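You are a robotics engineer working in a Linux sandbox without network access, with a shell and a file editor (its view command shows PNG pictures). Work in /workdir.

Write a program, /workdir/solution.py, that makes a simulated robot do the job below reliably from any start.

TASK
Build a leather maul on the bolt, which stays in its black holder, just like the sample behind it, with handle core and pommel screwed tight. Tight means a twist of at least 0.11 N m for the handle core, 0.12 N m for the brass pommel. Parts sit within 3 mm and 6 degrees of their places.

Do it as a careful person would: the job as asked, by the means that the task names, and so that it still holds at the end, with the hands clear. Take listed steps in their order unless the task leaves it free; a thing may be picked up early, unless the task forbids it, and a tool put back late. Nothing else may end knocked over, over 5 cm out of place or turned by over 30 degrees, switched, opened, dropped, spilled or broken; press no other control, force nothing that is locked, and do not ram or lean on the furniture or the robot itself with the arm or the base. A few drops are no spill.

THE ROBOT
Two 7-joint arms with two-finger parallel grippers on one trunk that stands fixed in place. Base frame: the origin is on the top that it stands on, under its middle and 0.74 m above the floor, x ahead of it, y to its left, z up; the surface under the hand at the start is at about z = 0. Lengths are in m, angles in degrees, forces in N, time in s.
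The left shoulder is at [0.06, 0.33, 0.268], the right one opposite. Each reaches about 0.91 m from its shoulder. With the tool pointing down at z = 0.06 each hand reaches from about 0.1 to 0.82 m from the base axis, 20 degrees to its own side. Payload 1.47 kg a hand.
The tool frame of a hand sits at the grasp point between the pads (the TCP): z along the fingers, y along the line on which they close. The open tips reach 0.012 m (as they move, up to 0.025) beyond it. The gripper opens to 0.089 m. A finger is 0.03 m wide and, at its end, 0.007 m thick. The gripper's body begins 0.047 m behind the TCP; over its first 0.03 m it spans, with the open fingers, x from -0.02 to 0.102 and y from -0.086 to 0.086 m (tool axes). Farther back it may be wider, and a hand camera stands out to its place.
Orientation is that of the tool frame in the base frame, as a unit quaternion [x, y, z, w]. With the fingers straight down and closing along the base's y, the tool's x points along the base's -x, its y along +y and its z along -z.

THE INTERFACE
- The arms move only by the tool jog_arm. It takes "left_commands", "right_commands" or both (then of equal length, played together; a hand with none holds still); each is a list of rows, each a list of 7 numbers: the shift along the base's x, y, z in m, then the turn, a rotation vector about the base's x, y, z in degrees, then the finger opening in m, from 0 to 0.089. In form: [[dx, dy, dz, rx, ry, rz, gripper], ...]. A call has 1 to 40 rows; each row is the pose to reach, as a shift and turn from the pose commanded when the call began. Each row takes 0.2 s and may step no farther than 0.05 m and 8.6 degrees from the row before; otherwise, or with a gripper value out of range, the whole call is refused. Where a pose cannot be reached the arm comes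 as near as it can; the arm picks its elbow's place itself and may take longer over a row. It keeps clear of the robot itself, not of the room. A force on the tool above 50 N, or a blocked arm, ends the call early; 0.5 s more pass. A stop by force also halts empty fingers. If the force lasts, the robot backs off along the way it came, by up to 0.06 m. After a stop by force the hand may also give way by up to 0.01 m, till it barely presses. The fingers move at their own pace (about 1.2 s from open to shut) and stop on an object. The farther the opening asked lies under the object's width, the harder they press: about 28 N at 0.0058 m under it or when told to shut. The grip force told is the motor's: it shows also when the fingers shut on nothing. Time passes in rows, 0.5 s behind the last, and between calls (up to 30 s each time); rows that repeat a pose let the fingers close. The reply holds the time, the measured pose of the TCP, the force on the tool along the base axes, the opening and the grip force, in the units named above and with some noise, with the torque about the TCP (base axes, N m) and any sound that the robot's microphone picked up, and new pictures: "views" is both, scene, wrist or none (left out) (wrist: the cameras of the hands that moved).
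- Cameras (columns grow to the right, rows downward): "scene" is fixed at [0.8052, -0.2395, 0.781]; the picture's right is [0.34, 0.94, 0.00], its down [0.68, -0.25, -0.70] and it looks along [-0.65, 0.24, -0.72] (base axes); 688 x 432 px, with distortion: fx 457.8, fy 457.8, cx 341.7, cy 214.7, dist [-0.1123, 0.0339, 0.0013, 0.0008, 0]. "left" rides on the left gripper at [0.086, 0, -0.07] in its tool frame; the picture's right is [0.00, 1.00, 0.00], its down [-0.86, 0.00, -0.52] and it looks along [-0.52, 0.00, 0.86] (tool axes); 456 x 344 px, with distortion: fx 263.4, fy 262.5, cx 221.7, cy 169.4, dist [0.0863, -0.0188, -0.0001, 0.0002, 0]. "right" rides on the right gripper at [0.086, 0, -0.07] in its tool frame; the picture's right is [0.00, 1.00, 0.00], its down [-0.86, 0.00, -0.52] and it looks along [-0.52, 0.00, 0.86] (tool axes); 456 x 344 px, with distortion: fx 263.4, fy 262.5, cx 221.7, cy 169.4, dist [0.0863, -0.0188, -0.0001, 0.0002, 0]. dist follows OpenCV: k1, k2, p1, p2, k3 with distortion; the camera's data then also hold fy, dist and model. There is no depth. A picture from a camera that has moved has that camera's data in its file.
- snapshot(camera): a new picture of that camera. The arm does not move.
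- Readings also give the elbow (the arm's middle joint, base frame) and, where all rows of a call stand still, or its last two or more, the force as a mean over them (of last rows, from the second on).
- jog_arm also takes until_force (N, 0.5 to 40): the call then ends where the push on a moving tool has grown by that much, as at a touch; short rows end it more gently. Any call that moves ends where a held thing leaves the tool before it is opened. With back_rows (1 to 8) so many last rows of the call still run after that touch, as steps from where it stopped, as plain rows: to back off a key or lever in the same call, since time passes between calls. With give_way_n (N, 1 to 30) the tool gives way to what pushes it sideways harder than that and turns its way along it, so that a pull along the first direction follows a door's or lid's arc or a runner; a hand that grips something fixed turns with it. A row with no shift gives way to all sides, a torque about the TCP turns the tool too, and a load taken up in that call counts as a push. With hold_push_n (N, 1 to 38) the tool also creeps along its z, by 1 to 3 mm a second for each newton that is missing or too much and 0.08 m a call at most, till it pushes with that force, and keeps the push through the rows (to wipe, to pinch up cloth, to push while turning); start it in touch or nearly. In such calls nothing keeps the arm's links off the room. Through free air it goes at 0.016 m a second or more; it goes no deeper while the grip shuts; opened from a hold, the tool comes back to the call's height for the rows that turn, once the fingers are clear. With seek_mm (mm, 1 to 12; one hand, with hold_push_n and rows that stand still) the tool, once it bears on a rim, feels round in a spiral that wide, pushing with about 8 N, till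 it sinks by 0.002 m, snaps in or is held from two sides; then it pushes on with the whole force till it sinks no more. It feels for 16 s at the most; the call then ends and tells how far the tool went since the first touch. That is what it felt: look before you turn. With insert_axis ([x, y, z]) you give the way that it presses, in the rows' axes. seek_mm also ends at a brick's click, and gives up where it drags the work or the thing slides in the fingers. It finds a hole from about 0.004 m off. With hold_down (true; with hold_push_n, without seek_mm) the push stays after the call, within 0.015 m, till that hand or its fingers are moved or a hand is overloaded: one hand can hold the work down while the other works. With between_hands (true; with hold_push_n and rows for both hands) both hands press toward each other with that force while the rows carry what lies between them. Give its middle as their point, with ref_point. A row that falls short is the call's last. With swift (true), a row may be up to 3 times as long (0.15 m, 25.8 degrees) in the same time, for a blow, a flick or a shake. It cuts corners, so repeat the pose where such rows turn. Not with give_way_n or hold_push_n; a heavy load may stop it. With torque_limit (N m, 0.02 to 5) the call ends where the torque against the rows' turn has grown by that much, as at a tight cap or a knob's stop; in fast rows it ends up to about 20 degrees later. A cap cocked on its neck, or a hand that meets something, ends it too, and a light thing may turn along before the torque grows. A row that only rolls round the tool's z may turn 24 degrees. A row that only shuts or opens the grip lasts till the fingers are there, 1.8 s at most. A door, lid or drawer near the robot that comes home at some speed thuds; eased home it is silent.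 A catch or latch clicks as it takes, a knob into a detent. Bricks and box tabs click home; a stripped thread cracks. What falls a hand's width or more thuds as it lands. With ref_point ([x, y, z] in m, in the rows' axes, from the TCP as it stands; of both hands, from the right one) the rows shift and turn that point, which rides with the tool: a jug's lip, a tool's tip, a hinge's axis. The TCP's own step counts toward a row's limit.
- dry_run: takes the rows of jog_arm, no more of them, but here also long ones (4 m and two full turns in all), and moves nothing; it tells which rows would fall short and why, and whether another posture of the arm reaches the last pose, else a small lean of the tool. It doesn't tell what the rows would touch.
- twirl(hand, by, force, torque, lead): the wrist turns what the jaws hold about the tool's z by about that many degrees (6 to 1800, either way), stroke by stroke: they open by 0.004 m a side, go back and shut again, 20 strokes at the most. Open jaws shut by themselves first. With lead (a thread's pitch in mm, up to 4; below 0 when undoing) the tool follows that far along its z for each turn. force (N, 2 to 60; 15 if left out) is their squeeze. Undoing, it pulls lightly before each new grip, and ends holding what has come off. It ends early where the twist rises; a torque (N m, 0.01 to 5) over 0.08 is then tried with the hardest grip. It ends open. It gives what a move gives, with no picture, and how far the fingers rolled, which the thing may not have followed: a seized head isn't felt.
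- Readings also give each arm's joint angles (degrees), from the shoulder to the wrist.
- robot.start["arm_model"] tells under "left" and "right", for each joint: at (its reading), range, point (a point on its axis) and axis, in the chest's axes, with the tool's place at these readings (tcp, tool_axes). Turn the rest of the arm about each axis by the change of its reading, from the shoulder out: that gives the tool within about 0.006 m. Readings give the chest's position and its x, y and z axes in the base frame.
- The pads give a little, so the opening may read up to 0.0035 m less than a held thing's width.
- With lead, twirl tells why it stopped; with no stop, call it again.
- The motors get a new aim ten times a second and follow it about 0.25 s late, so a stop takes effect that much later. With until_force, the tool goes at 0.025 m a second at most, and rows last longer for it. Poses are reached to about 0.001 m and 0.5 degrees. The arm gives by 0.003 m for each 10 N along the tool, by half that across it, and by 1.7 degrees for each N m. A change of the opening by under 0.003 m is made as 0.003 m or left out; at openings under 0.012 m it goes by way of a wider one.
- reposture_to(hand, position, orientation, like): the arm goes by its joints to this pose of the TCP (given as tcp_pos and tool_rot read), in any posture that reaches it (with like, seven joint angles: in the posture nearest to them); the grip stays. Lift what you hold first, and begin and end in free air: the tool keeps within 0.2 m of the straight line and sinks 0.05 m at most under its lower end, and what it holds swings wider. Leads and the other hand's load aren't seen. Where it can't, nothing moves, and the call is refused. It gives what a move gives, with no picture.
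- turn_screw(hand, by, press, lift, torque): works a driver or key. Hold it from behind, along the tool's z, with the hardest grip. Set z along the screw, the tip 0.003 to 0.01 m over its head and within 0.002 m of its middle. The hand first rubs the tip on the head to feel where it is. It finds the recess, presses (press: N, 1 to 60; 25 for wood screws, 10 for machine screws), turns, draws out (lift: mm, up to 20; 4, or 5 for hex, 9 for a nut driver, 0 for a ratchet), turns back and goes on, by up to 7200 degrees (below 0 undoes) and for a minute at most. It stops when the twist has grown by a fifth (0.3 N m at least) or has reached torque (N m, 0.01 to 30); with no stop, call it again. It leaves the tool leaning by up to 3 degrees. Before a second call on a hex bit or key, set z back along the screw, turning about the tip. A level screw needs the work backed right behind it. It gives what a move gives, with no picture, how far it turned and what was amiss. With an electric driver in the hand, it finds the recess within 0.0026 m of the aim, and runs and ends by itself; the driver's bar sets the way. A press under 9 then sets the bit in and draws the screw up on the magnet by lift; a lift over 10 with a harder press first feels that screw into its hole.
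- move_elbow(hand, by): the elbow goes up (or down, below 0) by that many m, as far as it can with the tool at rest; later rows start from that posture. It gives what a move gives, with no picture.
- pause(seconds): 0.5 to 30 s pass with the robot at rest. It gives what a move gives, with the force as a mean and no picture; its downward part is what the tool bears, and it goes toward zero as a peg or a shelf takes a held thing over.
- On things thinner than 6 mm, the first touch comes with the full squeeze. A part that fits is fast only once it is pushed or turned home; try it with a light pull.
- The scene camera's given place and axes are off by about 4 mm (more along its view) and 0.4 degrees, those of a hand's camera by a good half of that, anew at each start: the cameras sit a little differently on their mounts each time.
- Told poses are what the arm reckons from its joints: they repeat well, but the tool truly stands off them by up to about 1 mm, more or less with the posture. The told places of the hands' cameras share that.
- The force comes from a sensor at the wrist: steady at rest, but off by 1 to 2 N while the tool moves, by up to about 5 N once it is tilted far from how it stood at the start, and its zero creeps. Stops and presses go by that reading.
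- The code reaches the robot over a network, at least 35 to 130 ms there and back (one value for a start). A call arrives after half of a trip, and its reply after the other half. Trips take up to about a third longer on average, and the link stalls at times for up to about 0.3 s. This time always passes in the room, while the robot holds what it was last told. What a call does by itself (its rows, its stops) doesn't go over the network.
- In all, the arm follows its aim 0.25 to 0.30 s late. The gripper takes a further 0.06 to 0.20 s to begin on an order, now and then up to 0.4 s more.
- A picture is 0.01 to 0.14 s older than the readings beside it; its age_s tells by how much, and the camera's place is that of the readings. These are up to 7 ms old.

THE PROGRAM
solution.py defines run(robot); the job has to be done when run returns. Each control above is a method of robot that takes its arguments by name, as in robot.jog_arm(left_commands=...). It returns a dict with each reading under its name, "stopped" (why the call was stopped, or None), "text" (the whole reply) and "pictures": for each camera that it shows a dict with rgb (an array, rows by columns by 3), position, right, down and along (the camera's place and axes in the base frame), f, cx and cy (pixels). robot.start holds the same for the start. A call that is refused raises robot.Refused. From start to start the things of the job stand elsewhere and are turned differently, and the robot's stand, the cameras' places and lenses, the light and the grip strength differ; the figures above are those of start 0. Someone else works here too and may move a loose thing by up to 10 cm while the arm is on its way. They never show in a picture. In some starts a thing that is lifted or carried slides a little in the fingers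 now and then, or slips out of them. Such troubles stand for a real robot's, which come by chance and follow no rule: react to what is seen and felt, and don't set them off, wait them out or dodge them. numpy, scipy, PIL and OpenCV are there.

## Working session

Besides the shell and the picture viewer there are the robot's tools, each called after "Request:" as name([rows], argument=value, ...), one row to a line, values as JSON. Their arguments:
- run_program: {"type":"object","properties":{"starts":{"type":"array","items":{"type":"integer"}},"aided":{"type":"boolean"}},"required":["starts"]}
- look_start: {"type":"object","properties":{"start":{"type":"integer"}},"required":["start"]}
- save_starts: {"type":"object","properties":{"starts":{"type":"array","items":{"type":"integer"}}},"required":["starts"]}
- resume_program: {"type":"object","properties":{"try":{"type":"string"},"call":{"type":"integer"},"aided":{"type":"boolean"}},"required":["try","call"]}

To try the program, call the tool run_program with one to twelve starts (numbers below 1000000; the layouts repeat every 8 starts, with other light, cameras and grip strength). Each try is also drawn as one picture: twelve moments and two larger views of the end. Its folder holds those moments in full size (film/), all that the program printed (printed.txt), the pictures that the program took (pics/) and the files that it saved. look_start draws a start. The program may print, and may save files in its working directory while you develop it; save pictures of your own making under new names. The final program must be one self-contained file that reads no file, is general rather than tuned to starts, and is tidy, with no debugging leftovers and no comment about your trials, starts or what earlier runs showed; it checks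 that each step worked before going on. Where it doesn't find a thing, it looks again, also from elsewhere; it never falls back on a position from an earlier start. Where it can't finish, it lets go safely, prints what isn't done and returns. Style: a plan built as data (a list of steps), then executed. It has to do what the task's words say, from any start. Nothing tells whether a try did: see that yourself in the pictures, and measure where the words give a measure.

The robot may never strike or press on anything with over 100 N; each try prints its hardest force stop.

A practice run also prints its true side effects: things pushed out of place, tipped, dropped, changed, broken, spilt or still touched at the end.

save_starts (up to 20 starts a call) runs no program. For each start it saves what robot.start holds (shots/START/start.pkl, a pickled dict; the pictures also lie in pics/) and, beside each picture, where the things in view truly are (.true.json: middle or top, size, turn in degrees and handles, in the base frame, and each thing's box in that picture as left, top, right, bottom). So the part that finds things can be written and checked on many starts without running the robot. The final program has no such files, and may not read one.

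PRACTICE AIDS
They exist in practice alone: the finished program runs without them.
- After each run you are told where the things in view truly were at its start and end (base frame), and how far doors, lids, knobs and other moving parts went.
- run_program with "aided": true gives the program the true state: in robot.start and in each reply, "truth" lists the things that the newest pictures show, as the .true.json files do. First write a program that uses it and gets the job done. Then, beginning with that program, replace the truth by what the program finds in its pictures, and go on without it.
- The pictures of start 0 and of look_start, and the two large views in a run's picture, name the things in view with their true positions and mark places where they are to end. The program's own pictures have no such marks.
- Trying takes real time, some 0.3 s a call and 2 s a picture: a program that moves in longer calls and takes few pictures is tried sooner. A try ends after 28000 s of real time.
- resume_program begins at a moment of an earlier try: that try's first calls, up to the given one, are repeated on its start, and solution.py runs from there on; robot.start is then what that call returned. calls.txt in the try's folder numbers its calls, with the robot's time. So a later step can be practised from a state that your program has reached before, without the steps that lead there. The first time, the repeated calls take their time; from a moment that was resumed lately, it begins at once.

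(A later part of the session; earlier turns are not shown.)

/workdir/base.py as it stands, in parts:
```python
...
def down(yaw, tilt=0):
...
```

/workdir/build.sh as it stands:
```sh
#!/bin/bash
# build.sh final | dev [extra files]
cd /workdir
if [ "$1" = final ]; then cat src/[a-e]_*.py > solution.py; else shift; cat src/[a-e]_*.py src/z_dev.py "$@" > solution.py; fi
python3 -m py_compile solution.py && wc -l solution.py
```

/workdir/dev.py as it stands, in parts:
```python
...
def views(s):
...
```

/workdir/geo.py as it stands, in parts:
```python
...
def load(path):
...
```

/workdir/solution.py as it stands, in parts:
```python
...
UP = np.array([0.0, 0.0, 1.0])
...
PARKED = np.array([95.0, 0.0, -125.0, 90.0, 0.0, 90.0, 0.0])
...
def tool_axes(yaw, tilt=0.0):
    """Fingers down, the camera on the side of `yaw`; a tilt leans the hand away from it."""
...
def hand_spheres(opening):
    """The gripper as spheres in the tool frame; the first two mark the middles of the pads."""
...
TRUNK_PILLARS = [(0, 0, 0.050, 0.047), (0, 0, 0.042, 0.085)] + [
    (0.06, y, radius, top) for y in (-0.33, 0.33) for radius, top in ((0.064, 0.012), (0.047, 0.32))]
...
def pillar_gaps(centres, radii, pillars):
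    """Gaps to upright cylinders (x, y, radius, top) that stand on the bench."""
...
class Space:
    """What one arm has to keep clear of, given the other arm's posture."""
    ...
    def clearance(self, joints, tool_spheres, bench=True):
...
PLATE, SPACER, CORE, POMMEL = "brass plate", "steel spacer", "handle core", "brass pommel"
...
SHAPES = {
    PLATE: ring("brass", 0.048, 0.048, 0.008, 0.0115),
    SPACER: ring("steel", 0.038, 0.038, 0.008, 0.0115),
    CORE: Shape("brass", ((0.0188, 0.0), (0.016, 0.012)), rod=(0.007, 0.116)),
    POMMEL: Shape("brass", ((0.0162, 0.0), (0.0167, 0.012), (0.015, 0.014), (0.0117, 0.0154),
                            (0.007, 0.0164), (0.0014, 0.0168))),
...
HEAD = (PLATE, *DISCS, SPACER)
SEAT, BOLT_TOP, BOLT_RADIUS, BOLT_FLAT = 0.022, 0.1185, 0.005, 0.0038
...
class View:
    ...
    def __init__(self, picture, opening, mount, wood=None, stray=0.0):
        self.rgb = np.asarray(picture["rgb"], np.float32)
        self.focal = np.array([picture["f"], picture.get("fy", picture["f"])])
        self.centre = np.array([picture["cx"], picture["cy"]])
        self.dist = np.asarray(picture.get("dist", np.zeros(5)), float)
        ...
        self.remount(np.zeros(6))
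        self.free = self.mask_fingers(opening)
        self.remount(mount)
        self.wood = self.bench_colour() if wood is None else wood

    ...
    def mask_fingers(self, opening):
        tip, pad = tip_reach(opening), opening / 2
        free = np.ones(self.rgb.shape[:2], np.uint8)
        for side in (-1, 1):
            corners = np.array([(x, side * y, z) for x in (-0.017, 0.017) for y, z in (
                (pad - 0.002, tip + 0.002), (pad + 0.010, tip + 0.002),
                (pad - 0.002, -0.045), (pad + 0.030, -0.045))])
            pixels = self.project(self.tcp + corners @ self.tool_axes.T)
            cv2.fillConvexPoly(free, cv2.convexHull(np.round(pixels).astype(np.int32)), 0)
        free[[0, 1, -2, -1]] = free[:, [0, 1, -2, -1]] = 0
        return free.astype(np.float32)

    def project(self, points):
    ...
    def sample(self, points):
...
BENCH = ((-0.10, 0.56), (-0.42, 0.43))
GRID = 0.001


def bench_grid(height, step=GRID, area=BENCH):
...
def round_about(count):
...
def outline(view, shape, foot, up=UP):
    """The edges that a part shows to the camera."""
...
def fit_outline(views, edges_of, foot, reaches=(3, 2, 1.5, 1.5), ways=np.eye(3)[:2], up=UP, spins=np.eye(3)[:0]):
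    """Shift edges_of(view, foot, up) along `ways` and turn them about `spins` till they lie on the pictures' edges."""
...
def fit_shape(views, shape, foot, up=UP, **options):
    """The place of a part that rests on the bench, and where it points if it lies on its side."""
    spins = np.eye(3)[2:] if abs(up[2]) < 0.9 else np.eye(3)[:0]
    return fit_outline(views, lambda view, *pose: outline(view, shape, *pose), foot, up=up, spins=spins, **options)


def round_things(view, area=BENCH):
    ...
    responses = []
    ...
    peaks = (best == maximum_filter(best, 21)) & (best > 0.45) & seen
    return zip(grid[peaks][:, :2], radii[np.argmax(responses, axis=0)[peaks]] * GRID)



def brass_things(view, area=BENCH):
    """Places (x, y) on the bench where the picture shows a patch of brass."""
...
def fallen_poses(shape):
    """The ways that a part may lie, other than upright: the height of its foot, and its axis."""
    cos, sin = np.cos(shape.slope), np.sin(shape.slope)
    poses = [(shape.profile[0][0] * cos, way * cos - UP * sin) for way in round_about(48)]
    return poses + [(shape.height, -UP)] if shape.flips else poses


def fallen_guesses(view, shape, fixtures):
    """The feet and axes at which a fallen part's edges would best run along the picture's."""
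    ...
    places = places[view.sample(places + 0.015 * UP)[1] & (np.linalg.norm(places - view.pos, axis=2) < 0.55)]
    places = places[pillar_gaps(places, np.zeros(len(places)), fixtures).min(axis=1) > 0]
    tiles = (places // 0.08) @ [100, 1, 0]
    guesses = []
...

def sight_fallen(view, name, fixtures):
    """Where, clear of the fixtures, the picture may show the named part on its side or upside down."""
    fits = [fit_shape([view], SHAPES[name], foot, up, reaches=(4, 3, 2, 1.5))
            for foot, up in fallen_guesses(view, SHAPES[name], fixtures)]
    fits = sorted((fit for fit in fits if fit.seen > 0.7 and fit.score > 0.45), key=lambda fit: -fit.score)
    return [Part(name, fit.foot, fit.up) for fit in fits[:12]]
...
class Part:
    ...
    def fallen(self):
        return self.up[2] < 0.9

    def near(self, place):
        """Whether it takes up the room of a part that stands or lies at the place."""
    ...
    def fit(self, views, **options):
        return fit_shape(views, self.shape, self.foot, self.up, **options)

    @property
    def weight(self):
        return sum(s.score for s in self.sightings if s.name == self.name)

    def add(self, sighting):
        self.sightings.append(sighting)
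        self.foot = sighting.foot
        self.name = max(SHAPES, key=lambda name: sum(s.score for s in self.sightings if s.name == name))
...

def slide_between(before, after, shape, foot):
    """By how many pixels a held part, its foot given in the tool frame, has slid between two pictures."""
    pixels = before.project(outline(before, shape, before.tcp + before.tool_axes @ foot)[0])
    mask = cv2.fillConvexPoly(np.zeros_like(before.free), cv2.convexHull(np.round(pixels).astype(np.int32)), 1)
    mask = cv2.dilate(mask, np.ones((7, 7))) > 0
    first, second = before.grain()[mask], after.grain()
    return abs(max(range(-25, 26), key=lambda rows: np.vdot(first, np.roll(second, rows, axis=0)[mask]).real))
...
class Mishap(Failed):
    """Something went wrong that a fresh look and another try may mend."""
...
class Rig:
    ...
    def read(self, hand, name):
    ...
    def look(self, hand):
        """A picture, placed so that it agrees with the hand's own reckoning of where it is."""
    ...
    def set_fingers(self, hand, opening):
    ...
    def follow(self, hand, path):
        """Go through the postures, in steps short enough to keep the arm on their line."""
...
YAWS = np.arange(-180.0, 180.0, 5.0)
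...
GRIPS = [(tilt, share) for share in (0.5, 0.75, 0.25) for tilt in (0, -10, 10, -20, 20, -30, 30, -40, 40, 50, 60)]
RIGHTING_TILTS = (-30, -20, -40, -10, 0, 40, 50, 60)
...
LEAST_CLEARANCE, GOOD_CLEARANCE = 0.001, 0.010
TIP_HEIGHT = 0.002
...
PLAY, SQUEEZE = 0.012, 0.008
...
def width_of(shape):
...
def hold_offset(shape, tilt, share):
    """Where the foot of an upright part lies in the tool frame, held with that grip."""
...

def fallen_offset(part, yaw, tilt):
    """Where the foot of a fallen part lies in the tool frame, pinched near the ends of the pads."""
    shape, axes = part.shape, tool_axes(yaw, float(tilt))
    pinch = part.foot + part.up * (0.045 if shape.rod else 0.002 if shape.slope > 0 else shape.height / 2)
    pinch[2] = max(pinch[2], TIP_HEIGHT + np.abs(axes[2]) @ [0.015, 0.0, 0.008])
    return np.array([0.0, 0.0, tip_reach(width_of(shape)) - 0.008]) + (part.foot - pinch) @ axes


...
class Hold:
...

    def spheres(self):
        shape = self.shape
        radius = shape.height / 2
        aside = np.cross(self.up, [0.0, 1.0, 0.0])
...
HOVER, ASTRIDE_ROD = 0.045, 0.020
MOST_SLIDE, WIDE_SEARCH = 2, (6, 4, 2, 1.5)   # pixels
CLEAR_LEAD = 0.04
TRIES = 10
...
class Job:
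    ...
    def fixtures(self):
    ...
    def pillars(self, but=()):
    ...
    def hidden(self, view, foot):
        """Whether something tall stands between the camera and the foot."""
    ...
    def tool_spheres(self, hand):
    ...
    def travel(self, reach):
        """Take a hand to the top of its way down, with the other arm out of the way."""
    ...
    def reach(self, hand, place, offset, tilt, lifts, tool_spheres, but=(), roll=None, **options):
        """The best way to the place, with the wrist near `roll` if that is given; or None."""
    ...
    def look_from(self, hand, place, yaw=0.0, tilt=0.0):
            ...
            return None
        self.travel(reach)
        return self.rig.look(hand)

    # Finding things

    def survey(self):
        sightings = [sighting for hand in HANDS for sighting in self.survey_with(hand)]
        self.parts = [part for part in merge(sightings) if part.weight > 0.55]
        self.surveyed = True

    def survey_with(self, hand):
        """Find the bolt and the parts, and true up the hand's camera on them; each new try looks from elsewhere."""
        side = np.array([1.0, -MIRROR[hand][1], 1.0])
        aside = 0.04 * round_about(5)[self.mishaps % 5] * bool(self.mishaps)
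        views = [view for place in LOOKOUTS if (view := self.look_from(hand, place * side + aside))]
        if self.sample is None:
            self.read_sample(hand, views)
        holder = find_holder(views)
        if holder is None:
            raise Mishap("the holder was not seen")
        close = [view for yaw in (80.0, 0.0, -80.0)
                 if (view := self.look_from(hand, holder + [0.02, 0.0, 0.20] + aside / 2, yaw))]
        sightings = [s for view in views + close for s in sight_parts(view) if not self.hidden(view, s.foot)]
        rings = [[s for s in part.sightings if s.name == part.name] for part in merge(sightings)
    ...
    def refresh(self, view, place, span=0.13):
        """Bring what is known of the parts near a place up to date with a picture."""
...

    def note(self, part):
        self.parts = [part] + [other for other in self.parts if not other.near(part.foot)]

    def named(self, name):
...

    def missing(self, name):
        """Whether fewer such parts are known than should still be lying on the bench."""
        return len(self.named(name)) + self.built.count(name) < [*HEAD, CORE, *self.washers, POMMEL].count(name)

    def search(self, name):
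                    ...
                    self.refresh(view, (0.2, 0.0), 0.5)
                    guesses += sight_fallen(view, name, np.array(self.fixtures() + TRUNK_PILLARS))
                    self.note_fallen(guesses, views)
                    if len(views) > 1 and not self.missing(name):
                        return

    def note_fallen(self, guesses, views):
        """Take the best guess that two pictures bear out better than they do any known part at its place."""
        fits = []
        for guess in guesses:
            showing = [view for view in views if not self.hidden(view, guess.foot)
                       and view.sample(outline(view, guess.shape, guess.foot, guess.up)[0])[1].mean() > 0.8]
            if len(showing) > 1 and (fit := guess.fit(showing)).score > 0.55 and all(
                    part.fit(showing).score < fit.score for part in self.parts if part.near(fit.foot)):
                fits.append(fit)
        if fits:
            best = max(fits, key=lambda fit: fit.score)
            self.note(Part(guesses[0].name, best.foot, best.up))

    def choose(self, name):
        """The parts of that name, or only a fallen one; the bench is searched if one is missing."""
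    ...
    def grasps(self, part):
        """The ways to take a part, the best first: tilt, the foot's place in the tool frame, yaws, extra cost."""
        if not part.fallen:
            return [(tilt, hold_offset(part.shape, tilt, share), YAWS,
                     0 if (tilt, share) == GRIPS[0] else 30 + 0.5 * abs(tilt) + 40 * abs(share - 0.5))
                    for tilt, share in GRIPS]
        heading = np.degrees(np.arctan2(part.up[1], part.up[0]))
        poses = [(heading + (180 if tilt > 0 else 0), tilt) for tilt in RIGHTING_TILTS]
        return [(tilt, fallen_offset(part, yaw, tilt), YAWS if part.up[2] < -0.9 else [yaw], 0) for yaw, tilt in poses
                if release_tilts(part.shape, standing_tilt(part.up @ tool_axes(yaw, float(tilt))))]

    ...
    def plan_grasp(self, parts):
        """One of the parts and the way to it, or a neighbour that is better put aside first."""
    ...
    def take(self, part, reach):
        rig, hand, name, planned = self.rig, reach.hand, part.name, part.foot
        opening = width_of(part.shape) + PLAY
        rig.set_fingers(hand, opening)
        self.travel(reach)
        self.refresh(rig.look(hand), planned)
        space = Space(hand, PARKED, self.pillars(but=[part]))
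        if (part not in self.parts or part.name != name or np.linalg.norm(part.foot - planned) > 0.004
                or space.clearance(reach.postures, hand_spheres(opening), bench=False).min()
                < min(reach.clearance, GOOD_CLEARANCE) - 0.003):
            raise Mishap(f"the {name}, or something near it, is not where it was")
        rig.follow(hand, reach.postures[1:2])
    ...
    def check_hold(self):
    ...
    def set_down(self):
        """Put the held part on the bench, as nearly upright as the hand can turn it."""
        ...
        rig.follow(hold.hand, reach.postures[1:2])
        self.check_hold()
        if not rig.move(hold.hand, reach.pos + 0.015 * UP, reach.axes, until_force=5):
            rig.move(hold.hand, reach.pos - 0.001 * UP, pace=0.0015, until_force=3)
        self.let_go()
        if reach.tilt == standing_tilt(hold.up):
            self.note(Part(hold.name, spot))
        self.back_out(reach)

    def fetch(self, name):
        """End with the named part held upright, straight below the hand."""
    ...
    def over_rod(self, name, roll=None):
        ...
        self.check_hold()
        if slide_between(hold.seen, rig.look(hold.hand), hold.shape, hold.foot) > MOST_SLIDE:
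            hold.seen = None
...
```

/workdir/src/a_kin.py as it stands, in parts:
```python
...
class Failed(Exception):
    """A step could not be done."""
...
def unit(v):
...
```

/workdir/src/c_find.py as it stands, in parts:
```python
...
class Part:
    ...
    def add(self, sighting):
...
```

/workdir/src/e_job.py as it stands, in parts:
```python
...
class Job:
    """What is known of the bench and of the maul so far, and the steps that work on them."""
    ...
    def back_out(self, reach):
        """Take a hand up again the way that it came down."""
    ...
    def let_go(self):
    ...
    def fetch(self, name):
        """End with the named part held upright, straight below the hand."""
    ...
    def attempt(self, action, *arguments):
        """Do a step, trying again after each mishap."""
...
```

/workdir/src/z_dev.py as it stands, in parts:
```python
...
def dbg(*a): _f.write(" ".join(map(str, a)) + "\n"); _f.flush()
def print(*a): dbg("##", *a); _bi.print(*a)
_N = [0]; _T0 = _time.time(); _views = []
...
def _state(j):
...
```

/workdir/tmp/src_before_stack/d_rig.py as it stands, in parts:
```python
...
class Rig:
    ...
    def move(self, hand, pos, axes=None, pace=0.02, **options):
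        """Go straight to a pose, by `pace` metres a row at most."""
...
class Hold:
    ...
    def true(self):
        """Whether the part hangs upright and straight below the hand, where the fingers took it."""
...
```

```bash
cd /workdir && cp -r src tmp/src_038 && cp solution.py tmp/solution_038.py && python3 - <<'E'
import re,glob
files={f:open(f).read() for f in sorted(glob.glob('src/[a-e]_*.py'))}
def rep(a,b):
    hits=[f for f,s in files.items() if a in s]
    assert len(hits)==1 and files[hits[0]].count(a)==1,(a,hits)
    files[hits[0]]=files[hits[0]].replace(a,b)

# --- views: masks
rep('''        self.free = self.mask_fingers(opening)
''','''        self.free = np.pad(np.ones(np.subtract(self.rgb.shape[:2], 4), np.float32), 2)
        self.mask_fingers(opening)
''')
rep('''        free = np.ones(self.rgb.shape[:2], np.uint8)
        for side in (-1, 1):
''','''        for side in (-1, 1):
''')
rep('''            pixels = self.project(self.tcp + corners @ self.tool_axes.T)
            cv2.fillConvexPoly(free, cv2.convexHull(np.round(pixels).astype(np.int32)), 0)
        free[[0, 1, -2, -1]] = free[:, [0, 1, -2, -1]] = 0
        return free.astype(np.float32)
''','''            self.free[self.covered_by(self.tcp + corners @ self.tool_axes.T)] = 0

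    def covered_by(self, points, margin=0):
        """The pixels that a body with these corners covers, and so many more all round."""
        hull = cv2.convexHull(np.round(self.project(points)).astype(np.int32))
        mask = cv2.fillConvexPoly(np.zeros(self.free.shape, np.uint8), hull, 1)
        return cv2.dilate(mask, np.ones((2 * margin + 1,) * 2)) > 0
''')
rep('''def slide_between(before, after, shape, foot):
    """By how many pixels a held part, its foot given in the tool frame, has slid between two pictures."""
    pixels = before.project(outline(before, shape, before.tcp + before.tool_axes @ foot)[0])
    mask = cv2.fillConvexPoly(np.zeros_like(before.free), cv2.convexHull(np.round(pixels).astype(np.int32)), 1)
    mask = cv2.dilate(mask, np.ones((7, 7))) > 0
''','''def slide_between(before, after, mask):
    """By how many pixels what the mask covers has slid between two pictures."""
''')
rep('''    def spheres(self):
        shape = self.shape
''','''    def mask(self, view):
        """The pixels that it covers in a picture of that hand."""
        points = outline(view, self.shape, view.tcp + view.tool_axes @ self.foot, view.tool_axes @ self.up)[0]
        return view.covered_by(points, 3)

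    def spheres(self):
        shape = self.shape
''')
rep("slide_between(hold.seen, rig.look(hold.hand), hold.shape, hold.foot)","slide_between(hold.seen, rig.look(hold.hand), hold.mask(hold.seen))")

# --- leaning parts
rep('''    """The place of a part that rests on the bench, and where it points if it lies on its side."""
    spins = np.eye(3)[2:] if abs(up[2]) < 0.9 else np.eye(3)[:0]
    return fit_outline(views, lambda view, *pose: outline(view, shape, *pose), foot, up=up, spins=spins, **options)
''','''    """The place of a part, and where it points if it leans or lies on its side."""
    if abs(up[2]) < LEVEL:
        options.setdefault("spins", np.eye(3) if abs(up[2]) > ASLANT else np.eye(3)[2:])
    return fit_outline(views, lambda view, *pose: outline(view, shape, *pose), foot, up=up, **options)
''')
rep('''GRID = 0.001
''','''GRID = 0.001
LEVEL, ASLANT = 0.99, 0.6   # how far the axis of a part rises at least if it lies flat, and if it only leans
''')
rep('''    return zip(grid[peaks][:, :2], radii[np.argmax(responses, axis=0)[peaks]] * GRID)



''','''    return zip(grid[peaks][:, :2], radii[np.argmax(responses, axis=0)[peaks]] * GRID)


''')
rep('''    """The ways that a part may lie, other than upright: the height of its foot, and its axis."""
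    cos, sin = np.cos(shape.slope), np.sin(shape.slope)
    poses = [(shape.profile[0][0] * cos, way * cos - UP * sin) for way in round_about(48)]
    return poses + [(shape.height, -UP)] if shape.flips else poses
''','''    """The ways that a part may lie, other than upright on the bench: the height of its foot, and its axis."""
    cos, sin = np.cos(shape.slope), np.sin(shape.slope)
    on_side = [(shape.profile[0][0] * cos, way * cos - UP * sin) for way in round_about(48)]
    propped = [(0.011, UP)] + [(shape.radius * np.sin(lean), way * np.sin(lean) + UP * np.cos(lean))
                               for lean in np.radians([15, 32]) for way in round_about(10)]
    flipped = [(height + shape.height * up[2], -up) for height, up in [(0.0, UP), *propped]]
    return on_side + ([] if shape.rod else propped) + (flipped if shape.flips else [])
''')
rep('''def fallen_guesses(view, shape, fixtures):''','''def fallen_guesses(view, shape, pillars):''')
rep('''    places = places[pillar_gaps(places, np.zeros(len(places)), fixtures).min(axis=1) > 0]
''','''    places = places[clear_of(pillars, places)]
''')
rep('''def fallen_guesses(view, shape, pillars):''','''def clear_of(pillars, places):
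    """Which of the places are outside the pillars, leaving out those so low that a part may lie on them."""
    return pillar_gaps(places * [1, 1, 0] + 0.010 * UP, np.zeros(len(places)), pillars).min(axis=1) > 0


def fallen_guesses(view, shape, pillars):''')
rep('''def sight_fallen(view, name, fixtures):
    """Where, clear of the fixtures, the picture may show the named part on its side or upside down."""
    fits = [fit_shape([view], SHAPES[name], foot, up, reaches=(4, 3, 2, 1.5))
            for foot, up in fallen_guesses(view, SHAPES[name], fixtures)]
''','''def sight_fallen(view, name, pillars):
    """Where, clear of the pillars, the picture may show the named part on its side, upside down or propped up."""
    fits = [fit_shape([view], SHAPES[name], foot, up, reaches=(4, 3, 2, 1.5))
            for foot, up in fallen_guesses(view, SHAPES[name], pillars)]
''')
rep('''        return self.up[2] < 0.9

''','''        return self.up[2] < LEVEL or self.foot[2] > 0.004

''')
rep('''        return fit_shape(views, self.shape, self.foot, self.up, **options)

''','''        return fit_shape(views, self.shape, self.foot, self.up, **options)

    def fit_anyhow(self, views):
        """Its pose in several pictures: as it was thought to rest, unless another height or tilt fits clearly better."""
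        free = self.fit(views, reaches=WIDE_SEARCH, ways=np.eye(3), spins=np.eye(3))
        free.score -= 0.05 if -0.002 < free.foot[2] < 0.04 else 1.0
        return max(self.fit(views), free, key=lambda fit: fit.score)

''')
rep('''MOST_SLIDE, WIDE_SEARCH = 2, (6, 4, 2, 1.5)   # pixels
''','''MOST_SLIDE = 2   # pixels
''')
rep('''GRID = 0.001
''','''GRID = 0.001
WIDE_SEARCH = (6, 4, 2, 1.5)   # pixels
''')
rep('''def fallen_offset(part, yaw, tilt):
    """Where the foot of a fallen part lies in the tool frame, pinched near the ends of the pads."""
    shape, axes = part.shape, tool_axes(yaw, float(tilt))
    pinch = part.foot + part.up * (0.045 if shape.rod else 0.002 if shape.slope > 0 else shape.height / 2)
    pinch[2] = max(pinch[2], TIP_HEIGHT + np.abs(axes[2]) @ [0.015, 0.0, 0.008])
''','''def fallen_offset(part, yaw, tilt):
    """Where the foot of a fallen part lies in the tool frame, pinched near the ends of the pads."""
    shape, axes = part.shape, tool_axes(yaw, float(tilt))
    pinch = part.foot + part.up * (0.045 if shape.rod else 0.002 if shape.slope > 0 else shape.height / 2)
    floor = max(part.foot[2] + shape.height * part.up[2], 0.0) if part.up[2] < -ASLANT else 0.0
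    pinch[2] = max(pinch[2], floor + TIP_HEIGHT + np.abs(axes[2]) @ [0.015, 0.0, 0.008])
''')

# --- job
rep('''        self.travel(reach)
        return self.rig.look(hand)

''','''        self.travel(reach)
        return self.look_past_hold(hand)

    def look_past_hold(self, hand):
        view = self.rig.look(hand)
        if self.hold and self.hold.hand == hand:
            view.free[self.hold.mask(view)] = 0
        return view

    def room(self, reach, but):
        """The room along a way down, as far as it matters; there is none while the tall core may be anywhere."""
        space = Space(reach.hand, PARKED, self.pillars(but))
        gaps = space.clearance(reach.postures, self.tool_spheres(reach.hand), bench=False)
        return -1.0 if self.missing(CORE) else min(*gaps, GOOD_CLEARANCE)

    def approach(self, reach, place, but=()):
        """Go to the top of a way down; tells whether a fresh picture of the place leaves it as free as it was."""
        self.travel(reach)
        planned = self.room(reach, but)
        self.refresh(self.look_past_hold(reach.hand), place)
        return self.room(reach, but) > planned - 0.003

''')
rep('''    def note(self, part):
        self.parts = [part] + [other for other in self.parts if not other.near(part.foot)]
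''','''    def note(self, part, keep=()):
        self.parts = [part] + [other for other in self.parts if other in keep or not other.near(part.foot)]
''')
rep('''    def missing(self, name):
        """Whether fewer such parts are known than should still be lying on the bench."""
        return len(self.named(name)) + self.built.count(name) < [*HEAD, CORE, *self.washers, POMMEL].count(name)
''','''    def surplus(self, name):
        """How many more such parts are thought to be on the bench, on the bolt or in a hand than there are."""
        known = [part.name for part in (*self.parts, self.hold) if part] + self.built
        return known.count(name) - [*HEAD, CORE, *self.washers, POMMEL].count(name)

    def missing(self, name):
        return self.surplus(name) < 0
''')
rep('''                    guesses += sight_fallen(view, name, np.array(self.fixtures() + TRUNK_PILLARS))
                    self.note_fallen(guesses, views)
                    if len(views) > 1 and not self.missing(name):
                        return

    def note_fallen(self, guesses, views):
        """Take the best guess that two pictures bear out better than they do any known part at its place."""
        fits = []
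        for guess in guesses:
            showing = [view for view in views if not self.hidden(view, guess.foot)
                       and view.sample(outline(view, guess.shape, guess.foot, guess.up)[0])[1].mean() > 0.8]
            if len(showing) > 1 and (fit := guess.fit(showing)).score > 0.55 and all(
                    part.fit(showing).score < fit.score for part in self.parts if part.near(fit.foot)):
                fits.append(fit)
        if fits:
            best = max(fits, key=lambda fit: fit.score)
            self.note(Part(guesses[0].name, best.foot, best.up))
''','''                    self.note_fallen(name, guesses, views)
                    if len(views) > 1 and not self.missing(name):
                        return

    def note_fallen(self, name, guesses, views):
        """Add the last picture's guesses; take the best that two pictures bear out better than a part known there."""
        others = [part for part in self.parts if part.name != name and self.surplus(part.name) <= 0]
        taken = np.array(self.fixtures() + TRUNK_PILLARS + [(*part.foot[:2], 0.012, SEAT) for part in others])
        guesses += sight_fallen(views[-1], name, taken)
        best, least = None, 0.55
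        for guess in guesses:
            showing = [view for view in views if not self.hidden(view, guess.foot)
                       and view.sample(outline(view, guess.shape, guess.foot, guess.up)[0])[1].mean() > 0.8]
            if views[-1] in showing[1:] and (fit := guess.fit_anyhow(showing)).score > least:
                found = Part(name, fit.foot, fit.up)
                rivals = [part for part in self.parts if part.near(found.foot) and part not in others]
                if found.fallen and clear_of(taken, found.foot[None]) and all(
                        part.fit(showing).score < fit.score for part in rivals):
                    best, least = found, fit.score
        if best:
            self.note(best, keep=others)
''')
rep('''        if not part.fallen:
            return [(tilt, hold_offset(part.shape, tilt, share), YAWS,
                     0 if (tilt, share) == GRIPS[0] else 30 + 0.5 * abs(tilt) + 40 * abs(share - 0.5))
                    for tilt, share in GRIPS]
        heading = np.degrees(np.arctan2(part.up[1], part.up[0]))
        poses = [(heading + (180 if tilt > 0 else 0), tilt) for tilt in RIGHTING_TILTS]
        return [(tilt, fallen_offset(part, yaw, tilt), YAWS if part.up[2] < -0.9 else [yaw], 0) for yaw, tilt in poses
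''','''        heading, level = np.degrees(np.arctan2(part.up[1], part.up[0])), abs(part.up[2]) > LEVEL
        if part.up[2] > (LEVEL if part.shape.rod else ASLANT):
            return [(tilt, hold_offset(part.shape, tilt, share), YAWS if level else [heading, heading + 180],
                     0 if (tilt, share) == GRIPS[0] else 30 + 0.5 * abs(tilt) + 40 * abs(share - 0.5))
                    for tilt, share in GRIPS]
        poses = [(heading + (180 if tilt > 0 else 0), tilt) for tilt in RIGHTING_TILTS]
        return [(tilt, fallen_offset(part, yaw, tilt), YAWS if level else [yaw], 0) for yaw, tilt in poses
''')
rep('''        opening = width_of(part.shape) + PLAY
        rig.set_fingers(hand, opening)
        self.travel(reach)
        self.refresh(rig.look(hand), planned)
        space = Space(hand, PARKED, self.pillars(but=[part]))
        if (part not in self.parts or part.name != name or np.linalg.norm(part.foot - planned) > 0.004
                or space.clearance(reach.postures, hand_spheres(opening), bench=False).min()
                < min(reach.clearance, GOOD_CLEARANCE) - 0.003):
''','''        rig.set_fingers(hand, width_of(part.shape) + PLAY)
        if (not self.approach(reach, planned, but=[part]) or part not in self.parts or part.name != name
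                or np.linalg.norm(part.foot - planned) > 0.004):
''')
rep('''        self.travel(reach)
        rig.follow(hold.hand, reach.postures[1:2])
        self.check_hold()
''','''        if not self.approach(reach, spot):
            raise Mishap(f"the place for the {hold.name} is not free")
        rig.follow(hold.hand, reach.postures[1:2])
        self.check_hold()
''')
rep('''        self.check_hold()
        for _ in range(TRIES):
            if self.hold and not (self.hold.name == name and self.hold.true):
                self.set_down()
            if self.hold:
                return
            self.take(*self.plan_grasp(self.choose(name)))
            self.check_hold()
''','''        for _ in range(2 * TRIES):
            self.check_hold()
            if self.hold and self.hold.name == name and self.hold.true:
                return
            if self.missing(CORE):
                self.choose(CORE)
            if self.hold:
                self.set_down()
            else:
                self.take(*self.plan_grasp(self.choose(name)))
''')
for f,s in files.items(): open(f,'w').write(s)
E
./build.sh dev && awk 'length>120' src/[a-e]_*.py; nproc; cat mont.py; cat ov.py | head -40
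```

```text
1863 solution.py
2
import cv2,sys,numpy as np
def mont(files,out,cols=3,scale=1.5,label=True):
    ims=[]
    for f in files:
        i=cv2.imread(f) if isinstance(f,str) else f
        i=cv2.resize(i,None,fx=scale,fy=scale,interpolation=cv2.INTER_CUBIC)
        if label and isinstance(f,str): cv2.putText(i,f.split('/')[-1],(3,14),0,0.5,(0,255,255),1)
        ims.append(i)
    h=max(i.shape[0] for i in ims); w=max(i.shape[1] for i in ims)
    rows=(len(ims)+cols-1)//cols
    M=np.zeros((rows*h,cols*w,3),np.uint8)
    for k,i in enumerate(ims):
        M[k//cols*h:k//cols*h+i.shape[0],k%cols*w:k%cols*w+i.shape[1]]=i
    cv2.imwrite(out,M)
if __name__=='__main__':
    mont(sys.argv[4:],sys.argv[1],int(sys.argv[2]),float(sys.argv[3]))
from arm import *; from geo import *; import pickle,sys
ims=[]
for s in map(int,sys.argv[1:]):
    d=pickle.load(open(f'shots/{s}/start.pkl','rb')); p=d['pictures']['scene']; sc=2
    im=cv2.resize(p['rgb'][:,:,::-1],None,fx=sc,fy=sc,interpolation=cv2.INTER_CUBIC)
    for h in ('left','right'): draw(p,im,h,d[h+'_joint angles'],sc)
    ims.append(im[:700,:1000] if s!=3 else im[:700,200:1200])
cv2.imwrite('tmp/z.png',np.vstack([np.hstack(ims[:2]),np.hstack(ims[2:])]))Traceback (most recent call last):
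  File "<stdin>", line 62, in <module>
  File "<stdin>", line 5, in rep
AssertionError: ('    return zip(grid[peaks][:, :2], radii[np.argmax(responses, axis=0)[peaks]] * GRID)\n\n\n\n', [])
```

```bash
cd /workdir && ls -t /tmp/bash_jobs.*/ | head -3; for d in $(ls -td /tmp/bash_jobs.*/* | head -3); do ls $d; done; tail -c 200 src/b_vis.py | cat -A | tail -4; head -4 src/c_find.py | cat -A; diff -rq src tmp/src_038
```

```text
95757a2d7542
pid
stderr
stdout
waiter
    best = np.max(responses, axis=0)$
    peaks = (best == maximum_filter(best, 21)) & (best > 0.45) & seen$
    return zip(grid[peaks][:, :2], radii[np.argmax(responses, axis=0)[peaks]] * GRID)$
$
$
$
def brass_things(view, area=BENCH):$
    """Places (x, y) on the bench where the picture shows a patch of brass."""$
```

```bash
cd /workdir && cat > edit.py <<'E'
import glob
files={f:open(f).read() for f in sorted(glob.glob('src/[a-e]_*.py'))}
def rep(a,b):
    hits=[f for f,s in files.items() if a in s]
    if not (len(hits)==1 and files[hits[0]].count(a)==1): print('NO MATCH',hits,a[:200]); return
    files[hits[0]]=files[hits[0]].replace(a,b)
def save():
    for f,s in files.items(): open(f,'w').write(s)
E
sed -i '1d' src/c_find.py && cat > tmp/e1.py <<'E'
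from edit import *
# --- views: masks
rep('''        self.free = self.mask_fingers(opening)
''','''        self.free = np.pad(np.ones(np.subtract(self.rgb.shape[:2], 4), np.float32), 2)
        self.mask_fingers(opening)
''')
rep('''        free = np.ones(self.rgb.shape[:2], np.uint8)
        for side in (-1, 1):
''','''        for side in (-1, 1):
''')
rep('''            pixels = self.project(self.tcp + corners @ self.tool_axes.T)
            cv2.fillConvexPoly(free, cv2.convexHull(np.round(pixels).astype(np.int32)), 0)
        free[[0, 1, -2, -1]] = free[:, [0, 1, -2, -1]] = 0
        return free.astype(np.float32)
''','''            self.free[self.covered_by(self.tcp + corners @ self.tool_axes.T)] = 0

    def covered_by(self, points, margin=0):
        """The pixels that a body with these corners covers, and so many more all round."""
        hull = cv2.convexHull(np.round(self.project(points)).astype(np.int32))
        mask = cv2.fillConvexPoly(np.zeros(self.free.shape, np.uint8), hull, 1)
        return cv2.dilate(mask, np.ones((2 * margin + 1,) * 2)) > 0
''')
rep('''def slide_between(before, after, shape, foot):
    """By how many pixels a held part, its foot given in the tool frame, has slid between two pictures."""
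    pixels = before.project(outline(before, shape, before.tcp + before.tool_axes @ foot)[0])
    mask = cv2.fillConvexPoly(np.zeros_like(before.free), cv2.convexHull(np.round(pixels).astype(np.int32)), 1)
    mask = cv2.dilate(mask, np.ones((7, 7))) > 0
''','''def slide_between(before, after, mask):
    """By how many pixels what the mask covers has slid between two pictures."""
''')
rep('''    def spheres(self):
        shape = self.shape
''','''    def mask(self, view):
        """The pixels that it covers in a picture of that hand."""
        points = outline(view, self.shape, view.tcp + view.tool_axes @ self.foot, view.tool_axes @ self.up)[0]
        return view.covered_by(points, 3)

    def spheres(self):
        shape = self.shape
''')
rep("slide_between(hold.seen, rig.look(hold.hand), hold.shape, hold.foot)","slide_between(hold.seen, rig.look(hold.hand), hold.mask(hold.seen))")

# --- leaning parts
rep('''    """The place of a part that rests on the bench, and where it points if it lies on its side."""
    spins = np.eye(3)[2:] if abs(up[2]) < 0.9 else np.eye(3)[:0]
    return fit_outline(views, lambda view, *pose: outline(view, shape, *pose), foot, up=up, spins=spins, **options)
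''','''    """The place of a part, and where it points if it leans or lies on its side."""
    if abs(up[2]) < LEVEL:
        options.setdefault("spins", np.eye(3) if abs(up[2]) > ASLANT else np.eye(3)[2:])
    return fit_outline(views, lambda view, *pose: outline(view, shape, *pose), foot, up=up, **options)
''')
rep('''GRID = 0.001
''','''GRID = 0.001
WIDE_SEARCH = (6, 4, 2, 1.5)   # pixels
LEVEL, ASLANT = 0.99, 0.6   # how far the axis of a part rises at least if it lies flat, and if it only leans
''')
rep('''    """The ways that a part may lie, other than upright: the height of its foot, and its axis."""
    cos, sin = np.cos(shape.slope), np.sin(shape.slope)
    poses = [(shape.profile[0][0] * cos, way * cos - UP * sin) for way in round_about(48)]
    return poses + [(shape.height, -UP)] if shape.flips else poses
''','''    """The ways that a part may lie, other than upright on the bench: the height of its foot, and its axis."""
    cos, sin = np.cos(shape.slope), np.sin(shape.slope)
    on_side = [(shape.profile[0][0] * cos, way * cos - UP * sin) for way in round_about(48)]
    propped = [(0.011, UP)] + [(shape.radius * np.sin(lean), way * np.sin(lean) + UP * np.cos(lean))
                               for lean in np.radians([15, 32]) for way in round_about(10)]
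    flipped = [(height + shape.height * up[2], -up) for height, up in [(0.0, UP), *propped]]
    return on_side + ([] if shape.rod else propped) + (flipped if shape.flips else [])
''')
rep('''    places = places[pillar_gaps(places, np.zeros(len(places)), fixtures).min(axis=1) > 0]
''','''    places = places[clear_of(pillars, places)]
''')
rep('''def fallen_guesses(view, shape, fixtures):''','''def clear_of(pillars, places):
    """Which of the places are outside the pillars, leaving out those so low that a part may lie on them."""
    return pillar_gaps(places * [1, 1, 0] + 0.010 * UP, np.zeros(len(places)), pillars).min(axis=1) > 0


def fallen_guesses(view, shape, pillars):''')
rep('''def sight_fallen(view, name, fixtures):
    """Where, clear of the fixtures, the picture may show the named part on its side or upside down."""
    fits = [fit_shape([view], SHAPES[name], foot, up, reaches=(4, 3, 2, 1.5))
            for foot, up in fallen_guesses(view, SHAPES[name], fixtures)]
''','''def sight_fallen(view, name, pillars):
    """Where, clear of the pillars, the picture may show the named part on its side, upside down or propped up."""
    fits = [fit_shape([view], SHAPES[name], foot, up, reaches=(4, 3, 2, 1.5))
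            for foot, up in fallen_guesses(view, SHAPES[name], pillars)]
''')
rep('''        return self.up[2] < 0.9

''','''        return self.up[2] < LEVEL or self.foot[2] > 0.004

''')
rep('''        return fit_shape(views, self.shape, self.foot, self.up, **options)

''','''        return fit_shape(views, self.shape, self.foot, self.up, **options)

    def fit_anyhow(self, views):
        """Its pose in several pictures: resting as was thought, unless another height or tilt fits clearly better."""
        free = self.fit(views, reaches=WIDE_SEARCH, ways=np.eye(3), spins=np.eye(3))
        free.score -= 0.05 if -0.002 < free.foot[2] < 0.04 else 1.0
        return max(self.fit(views), free, key=lambda fit: fit.score)

''')
rep('''MOST_SLIDE, WIDE_SEARCH = 2, (6, 4, 2, 1.5)   # pixels
''','''MOST_SLIDE = 2   # pixels
''')
rep('''    pinch[2] = max(pinch[2], TIP_HEIGHT + np.abs(axes[2]) @ [0.015, 0.0, 0.008])
''','''    floor = max(part.foot[2] + shape.height * part.up[2], 0.0) if part.up[2] < -ASLANT else 0.0
    pinch[2] = max(pinch[2], floor + TIP_HEIGHT + np.abs(axes[2]) @ [0.015, 0.0, 0.008])
''')

# --- job
rep('''        self.travel(reach)
        return self.rig.look(hand)

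''','''        self.travel(reach)
        return self.look_past_hold(hand)

    def look_past_hold(self, hand):
        view = self.rig.look(hand)
        if self.hold and self.hold.hand == hand:
            view.free[self.hold.mask(view)] = 0
        return view

    def room(self, reach, but):
        """The room along a way down, as far as it matters; there is none while the tall core may be anywhere."""
        space = Space(reach.hand, PARKED, self.pillars(but))
        gaps = space.clearance(reach.postures, self.tool_spheres(reach.hand), bench=False)
        return -1.0 if self.missing(CORE) else min(*gaps, GOOD_CLEARANCE)

    def approach(self, reach, place, but=()):
        """Go to the top of a way down; tells whether a fresh picture of the place leaves it as free as it was."""
        self.travel(reach)
        planned = self.room(reach, but)
        self.refresh(self.look_past_hold(reach.hand), place)
        return self.room(reach, but) > planned - 0.003

''')
rep('''    def note(self, part):
        self.parts = [part] + [other for other in self.parts if not other.near(part.foot)]
''','''    def note(self, part, keep=()):
        self.parts = [part] + [other for other in self.parts if other in keep or not other.near(part.foot)]
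''')
rep('''    def missing(self, name):
        """Whether fewer such parts are known than should still be lying on the bench."""
        return len(self.named(name)) + self.built.count(name) < [*HEAD, CORE, *self.washers, POMMEL].count(name)
''','''    def surplus(self, name):
        """How many more such parts are thought to be on the bench, on the bolt or in a hand than there are."""
        known = [part.name for part in (*self.parts, self.hold) if part] + self.built
        return known.count(name) - [*HEAD, CORE, *self.washers, POMMEL].count(name)

    def missing(self, name):
        return self.surplus(name) < 0
''')
rep('''                    guesses += sight_fallen(view, name, np.array(self.fixtures() + TRUNK_PILLARS))
                    self.note_fallen(guesses, views)
                    if len(views) > 1 and not self.missing(name):
                        return

    def note_fallen(self, guesses, views):
        """Take the best guess that two pictures bear out better than they do any known part at its place."""
        fits = []
        for guess in guesses:
            showing = [view for view in views if not self.hidden(view, guess.foot)
                       and view.sample(outline(view, guess.shape, guess.foot, guess.up)[0])[1].mean() > 0.8]
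            if len(showing) > 1 and (fit := guess.fit(showing)).score > 0.55 and all(
                    part.fit(showing).score < fit.score for part in self.parts if part.near(fit.foot)):
                fits.append(fit)
        if fits:
            best = max(fits, key=lambda fit: fit.score)
            self.note(Part(guesses[0].name, best.foot, best.up))
''','''                    self.note_fallen(name, guesses, views)
                    if len(views) > 1 and not self.missing(name):
                        return

    def note_fallen(self, name, guesses, views):
        """Add the last picture's guesses; take the best that two pictures bear out better than a part known there."""
        others = [part for part in self.parts if part.name != name and self.surplus(part.name) <= 0]
        taken = np.array(self.fixtures() + TRUNK_PILLARS + [(*part.foot[:2], 0.012, SEAT) for part in others])
        guesses += sight_fallen(views[-1], name, taken)
        best, least = None, 0.55
        for guess in guesses:
            showing = [view for view in views if not self.hidden(view, guess.foot)
                       and view.sample(outline(view, guess.shape, guess.foot, guess.up)[0])[1].mean() > 0.8]
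            if views[-1] in showing[1:] and (fit := guess.fit_anyhow(showing)).score > least:
                found = Part(name, fit.foot, fit.up)
                rivals = [part for part in self.parts if part.near(found.foot) and part not in others]
                if found.fallen and clear_of(taken, found.foot[None]).all() and all(
                        part.fit(showing).score < fit.score for part in rivals):
                    best, least = found, fit.score
        if best:
            self.note(best, keep=others)
''')
rep('''        if not part.fallen:
            return [(tilt, hold_offset(part.shape, tilt, share), YAWS,
                     0 if (tilt, share) == GRIPS[0] else 30 + 0.5 * abs(tilt) + 40 * abs(share - 0.5))
                    for tilt, share in GRIPS]
        heading = np.degrees(np.arctan2(part.up[1], part.up[0]))
        poses = [(heading + (180 if tilt > 0 else 0), tilt) for tilt in RIGHTING_TILTS]
        return [(tilt, fallen_offset(part, yaw, tilt), YAWS if part.up[2] < -0.9 else [yaw], 0) for yaw, tilt in poses
''','''        heading, level = np.degrees(np.arctan2(part.up[1], part.up[0])), abs(part.up[2]) > LEVEL
        if part.up[2] > (LEVEL if part.shape.rod else ASLANT):
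            return [(tilt, hold_offset(part.shape, tilt, share), YAWS if level else [heading, heading + 180],
                     0 if (tilt, share) == GRIPS[0] else 30 + 0.5 * abs(tilt) + 40 * abs(share - 0.5))
                    for tilt, share in GRIPS]
        poses = [(heading + (180 if tilt > 0 else 0), tilt) for tilt in RIGHTING_TILTS]
        return [(tilt, fallen_offset(part, yaw, tilt), YAWS if level else [yaw], 0) for yaw, tilt in poses
''')
rep('''        opening = width_of(part.shape) + PLAY
        rig.set_fingers(hand, opening)
        self.travel(reach)
        self.refresh(rig.look(hand), planned)
        space = Space(hand, PARKED, self.pillars(but=[part]))
        if (part not in self.parts or part.name != name or np.linalg.norm(part.foot - planned) > 0.004
                or space.clearance(reach.postures, hand_spheres(opening), bench=False).min()
                < min(reach.clearance, GOOD_CLEARANCE) - 0.003):
''','''        rig.set_fingers(hand, width_of(part.shape) + PLAY)
        if (not self.approach(reach, planned, but=[part]) or part not in self.parts or part.name != name
                or np.linalg.norm(part.foot - planned) > 0.004):
''')
rep('''        self.travel(reach)
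        rig.follow(hold.hand, reach.postures[1:2])
        self.check_hold()
''','''        if not self.approach(reach, spot):
            raise Mishap(f"the place for the {hold.name} is not free")
        rig.follow(hold.hand, reach.postures[1:2])
        self.check_hold()
''')
rep('''        self.check_hold()
        for _ in range(TRIES):
            if self.hold and not (self.hold.name == name and self.hold.true):
                self.set_down()
            if self.hold:
                return
            self.take(*self.plan_grasp(self.choose(name)))
            self.check_hold()
''','''        for _ in range(2 * TRIES):
            self.check_hold()
            if self.hold and self.hold.name == name and self.hold.true:
                return
            if self.missing(CORE):
                self.choose(CORE)
            if self.hold:
                self.set_down()
            else:
                self.take(*self.plan_grasp(self.choose(name)))
''')
save()
E
PYTHONPATH=. python3 tmp/e1.py; ./build.sh dev && awk 'length>120' src/[a-e]_*.py; head -3 src/c_find.py; grep -n "=====" runs/036_start40/dbg.txt | head -30
```

```text
1910 solution.py

def brass_things(view, area=BENCH):
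    """Places (x, y) on the bench where the picture shows a patch of brass."""
46:===== thread brass plate after call 43 real 234
73:===== thread 58 mm rawhide disc after call 64 real 312
98:===== thread 54 mm rawhide disc after call 83 real 361
123:===== thread 50 mm rawhide disc after call 102 real 408
170:===== thread 46 mm rawhide disc after call 141 real 519
195:===== thread 42 mm rawhide disc after call 160 real 571
220:===== thread steel spacer after call 179 real 627
249:===== screw handle core after call 202 real 695
280:===== tighten handle core 0.11 after call 224 real 1225
308:===== thread black washer after call 246 real 1286
341:===== thread tan washer after call 273 real 1369
367:===== thread brown washer after call 293 real 1422
393:===== thread brown washer after call 313 real 1484
419:===== thread red washer after call 333 real 1543
445:===== thread tan washer after call 353 real 1618
474:===== thread red washer after call 376 real 1691
510:===== thread brown washer after call 406 real 1778
534:===== thread brown washer after call 424 real 1841
560:===== thread tan washer after call 444 real 1912
586:===== thread black washer after call 464 real 1970
611:===== screw brass pommel after call 483 real 2032
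668:===== tighten brass pommel 0.12 after call 527 real 2717
697:===== inspect after call 546 real 2824
```

```bash
cd /workdir && cat > src/x_drop.py <<'E'

def _odd(job):
    t = job.rig.state.get("truth") or []
    out = []
    for th in t:
        m = th.get("middle") or th.get("top")
        nominal = 0.007 if "disc" in th["name"] else 0.005 if "washer" in th["name"] else 0.004
        if abs(m[2] - nominal) > 0.0013 and np.hypot(m[0] - job.bolt["left"][0], m[1]) > 0.01: out.append((th["name"], (np.array(m) * 1000).round().tolist()))
    return out
_lph = Job.look_past_hold
def _lph2(self, hand):
    v = _lph(self, hand)
    o = _odd(self) if self.surveyed else None
    if o: dbg("  odd", o)
    return v
Job.look_past_hold = _lph2
_note = Job.note
def _note2(self, part, keep=()):
    dbg("  note", part.name, part.foot * 1000, (part.up * 100).round(), "replacing", [p.name for p in self.parts if p.near(part.foot) and p not in keep]); _note(self, part, keep)
Job.note = _note2
def _drop(job, name, rng, kind):
    job.fetch(name)
    hold, rig = job.hold, job.rig
    r = hold.shape.radius
    for _ in range(60):
        way = round_about(36)[rng.integers(36)]
        if kind == "holder":
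            b = job.bolt["left"] * [1, 1, 0]
            edge = np.array([0.045, 0.055, 1.0]); p = way / np.max(np.abs(way) / edge)
            place, top, what = b + p + unit(p) * r * rng.uniform(0.0, 0.7), 0.008, "holder"
        else:
            cands = [p for p in job.parts if not p.fallen and p.name != POMMEL and (p.name == CORE) == (kind == "core") and 0.13 < p.foot[0] < 0.42 and abs(p.foot[1]) < 0.3]
            if not cands: kind = "part"; continue
            o = cands[rng.integers(len(cands))]
            d = r + 0.012 if kind == "core" else rng.uniform(0.3, 0.9) * o.shape.radius if kind == "top" else o.shape.radius + r * rng.uniform(0.1, 0.7)
            place, top, what = o.foot + way * d, o.shape.height, o.name
        h = 0.004 if rng.random() < 0.7 else rng.uniform(0.03, 0.12)
        reach = job.reach(hold.hand, place + (top + h) * UP, hold.foot, 0, (0.02, 0.135), hand_spheres(width_of(hold.shape) + PLAY))
        if reach and reach.clearance > 0.002: break
    else:
        raise Failed("no drop place")
    job.travel(reach); rig.follow(hold.hand, reach.postures[1:2]); rig.move(hold.hand, reach.pos, reach.axes, until_force=5)
    job.let_go(); job.back_out(reach)
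    _STATES[_N[0]] = _state(job)
    print("DROP %s on %s (%s) at %s from %.0f call %d" % (name, what, kind, (place[:2] * 1000).round(), h * 1000, _N[0]))
def _experiment(robot):
    job = Job(robot)
    rng = np.random.default_rng(int(abs(robot.start["left_tcp_pos"][0]) * 1e4) + int(robot.start["pictures"]["scene"]["rgb"].sum() % 1000))
    job.attempt(Job.survey)
    for name in HEAD[:int(rng.integers(0, 3))]: job.attempt(Job.thread, name)
    for kind in ["holder", "part", "top", "holder", "core", "part"]:
        names = [p.name for p in job.parts if p.name != CORE and not p.fallen]
        name = job.hold.name if job.hold and rng.random() < 0.3 else names[rng.integers(len(names))]
        try:
            job.attempt(_drop, name, rng, kind)
            n0 = _N[0]
            job.attempt(Job.fetch, name)
            print("  OK in %d calls; surplus %s" % (_N[0] - n0, {n: job.surplus(n) for n in SHAPES if job.surplus(n)}))
        except Failed as f:
            print("  FAILED", f)
            job.parts = [p for p in job.parts if not p.fallen]
    job.attempt(Job.empty_hands)
E
./build.sh dev src/x_drop.py; python3 -c "
import json;print(json.load(open('shots/8/pics/000_scene.true.json'))[:1] if isinstance(json.load(open('shots/8/pics/000_scene.true.json')),list) else list(json.load(open('shots/8/pics/000_scene.true.json')).items())[:1])" | cut -c1-500
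```

```text
1972 solution.py
[('time_s', 0.0)]
```

```bash
cd /workdir && head -c 700 shots/8/pics/000_scene.true.json; python3 -c "
import pickle;d=pickle.load(open('shots/8/start.pkl','rb'));print(d.keys())"; grep -rn "truth" *.py | grep -v solution | head -5
```

```text
{"time_s": 0.0, "things": [{"name": "wide brass plate", "centre": [0.24, -0.314, 0.004], "size": [0.048, 0.048, 0.008], "yaw": 92.0, "tilt": 0, "foot_top_z": [0.0, 0.008], "box": [224, 239, 242, 254]}, {"name": "largest rawhide disc", "centre": [0.234, -0.114, 0.007], "size": [0.058, 0.058, 0.014], "yaw": 112.0, "tilt": 0, "foot_top_z": [0.0, 0.014], "box": [295, 249, 317, 268]}, {"name": "large rawhide disc", "centre": [0.138, -0.096, 0.007], "size": [0.054, 0.054, 0.014], "yaw": 60.0, "tilt": 0, "foot_top_z": [0.0, 0.014], "box": [313, 227, 333, 244]}, {"name": "middling rawhide disc", "centre": [0.106, -0.215, 0.007], "size": [0.05, 0.05, 0.014], "yaw": 57.0, "tilt": 0, "foot_top_z": [0.0dict_keys(['stopped', 'text', 'time_s', 'left_tcp_pos', 'left_tool_rot', 'left_wrist_force', 'left_ft_torque', 'left_finger_gap', 'left_gripper_force', 'left_joint angles', 'left_elbow', 'right_tcp_pos', 'right_tool_rot', 'right_wrist_force', 'right_ft_torque', 'right_finger_gap', 'right_gripper_force', 'right_joint angles', 'right_elbow', 'chest position', 'chest axes', 'pictures', 'arm_model'])
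dev.py:7:def truth(s):
t_c.py:3:    V,P=pickle.load(open(f'tmp/P{s}.pkl','rb')); T=truth(s); out={}
t_col2.py:17:    T=truth(s) if 0 else None
t_sh2.py:2:print([ (t['name'],t['size'],t['centre'][2]) for t in truth(0).values()][:9])
```

```bash
cd /workdir && python3 - <<'E'
s=open('src/x_drop.py').read()
a=s.index('def _odd'); b=s.index('_lph = ')
s=s[:a]+'''_SEEN = set()
def _odd(job):
    try:
        t = job.rig.state.get("truth") or []
        if isinstance(t, dict): t = t.get("things", [x for v in t.values() if isinstance(v, (list, dict)) for x in (v["things"] if isinstance(v, dict) else v)])
        out = []
        for th in t:
            m = th["centre"]
            if (th.get("tilt", 0) > 3 or th["foot_top_z"][0] > 0.002) and np.hypot(m[0] - job.bolt["left"][0], m[1]) > 0.01 and m[2] < 0.05:
                k = (th["name"], *(np.array(m) * 1000).round().tolist(), "tilt", th.get("tilt"))
                if k not in _SEEN: _SEEN.add(k); out.append(k)
        return out
    except Exception as e:
        return repr(e) + str(job.rig.state.get("truth"))[:200]
'''+s[b:]
open('src/x_drop.py','w').write(s)
E
./build.sh dev src/x_drop.py
```

```text
1978 solution.py
```

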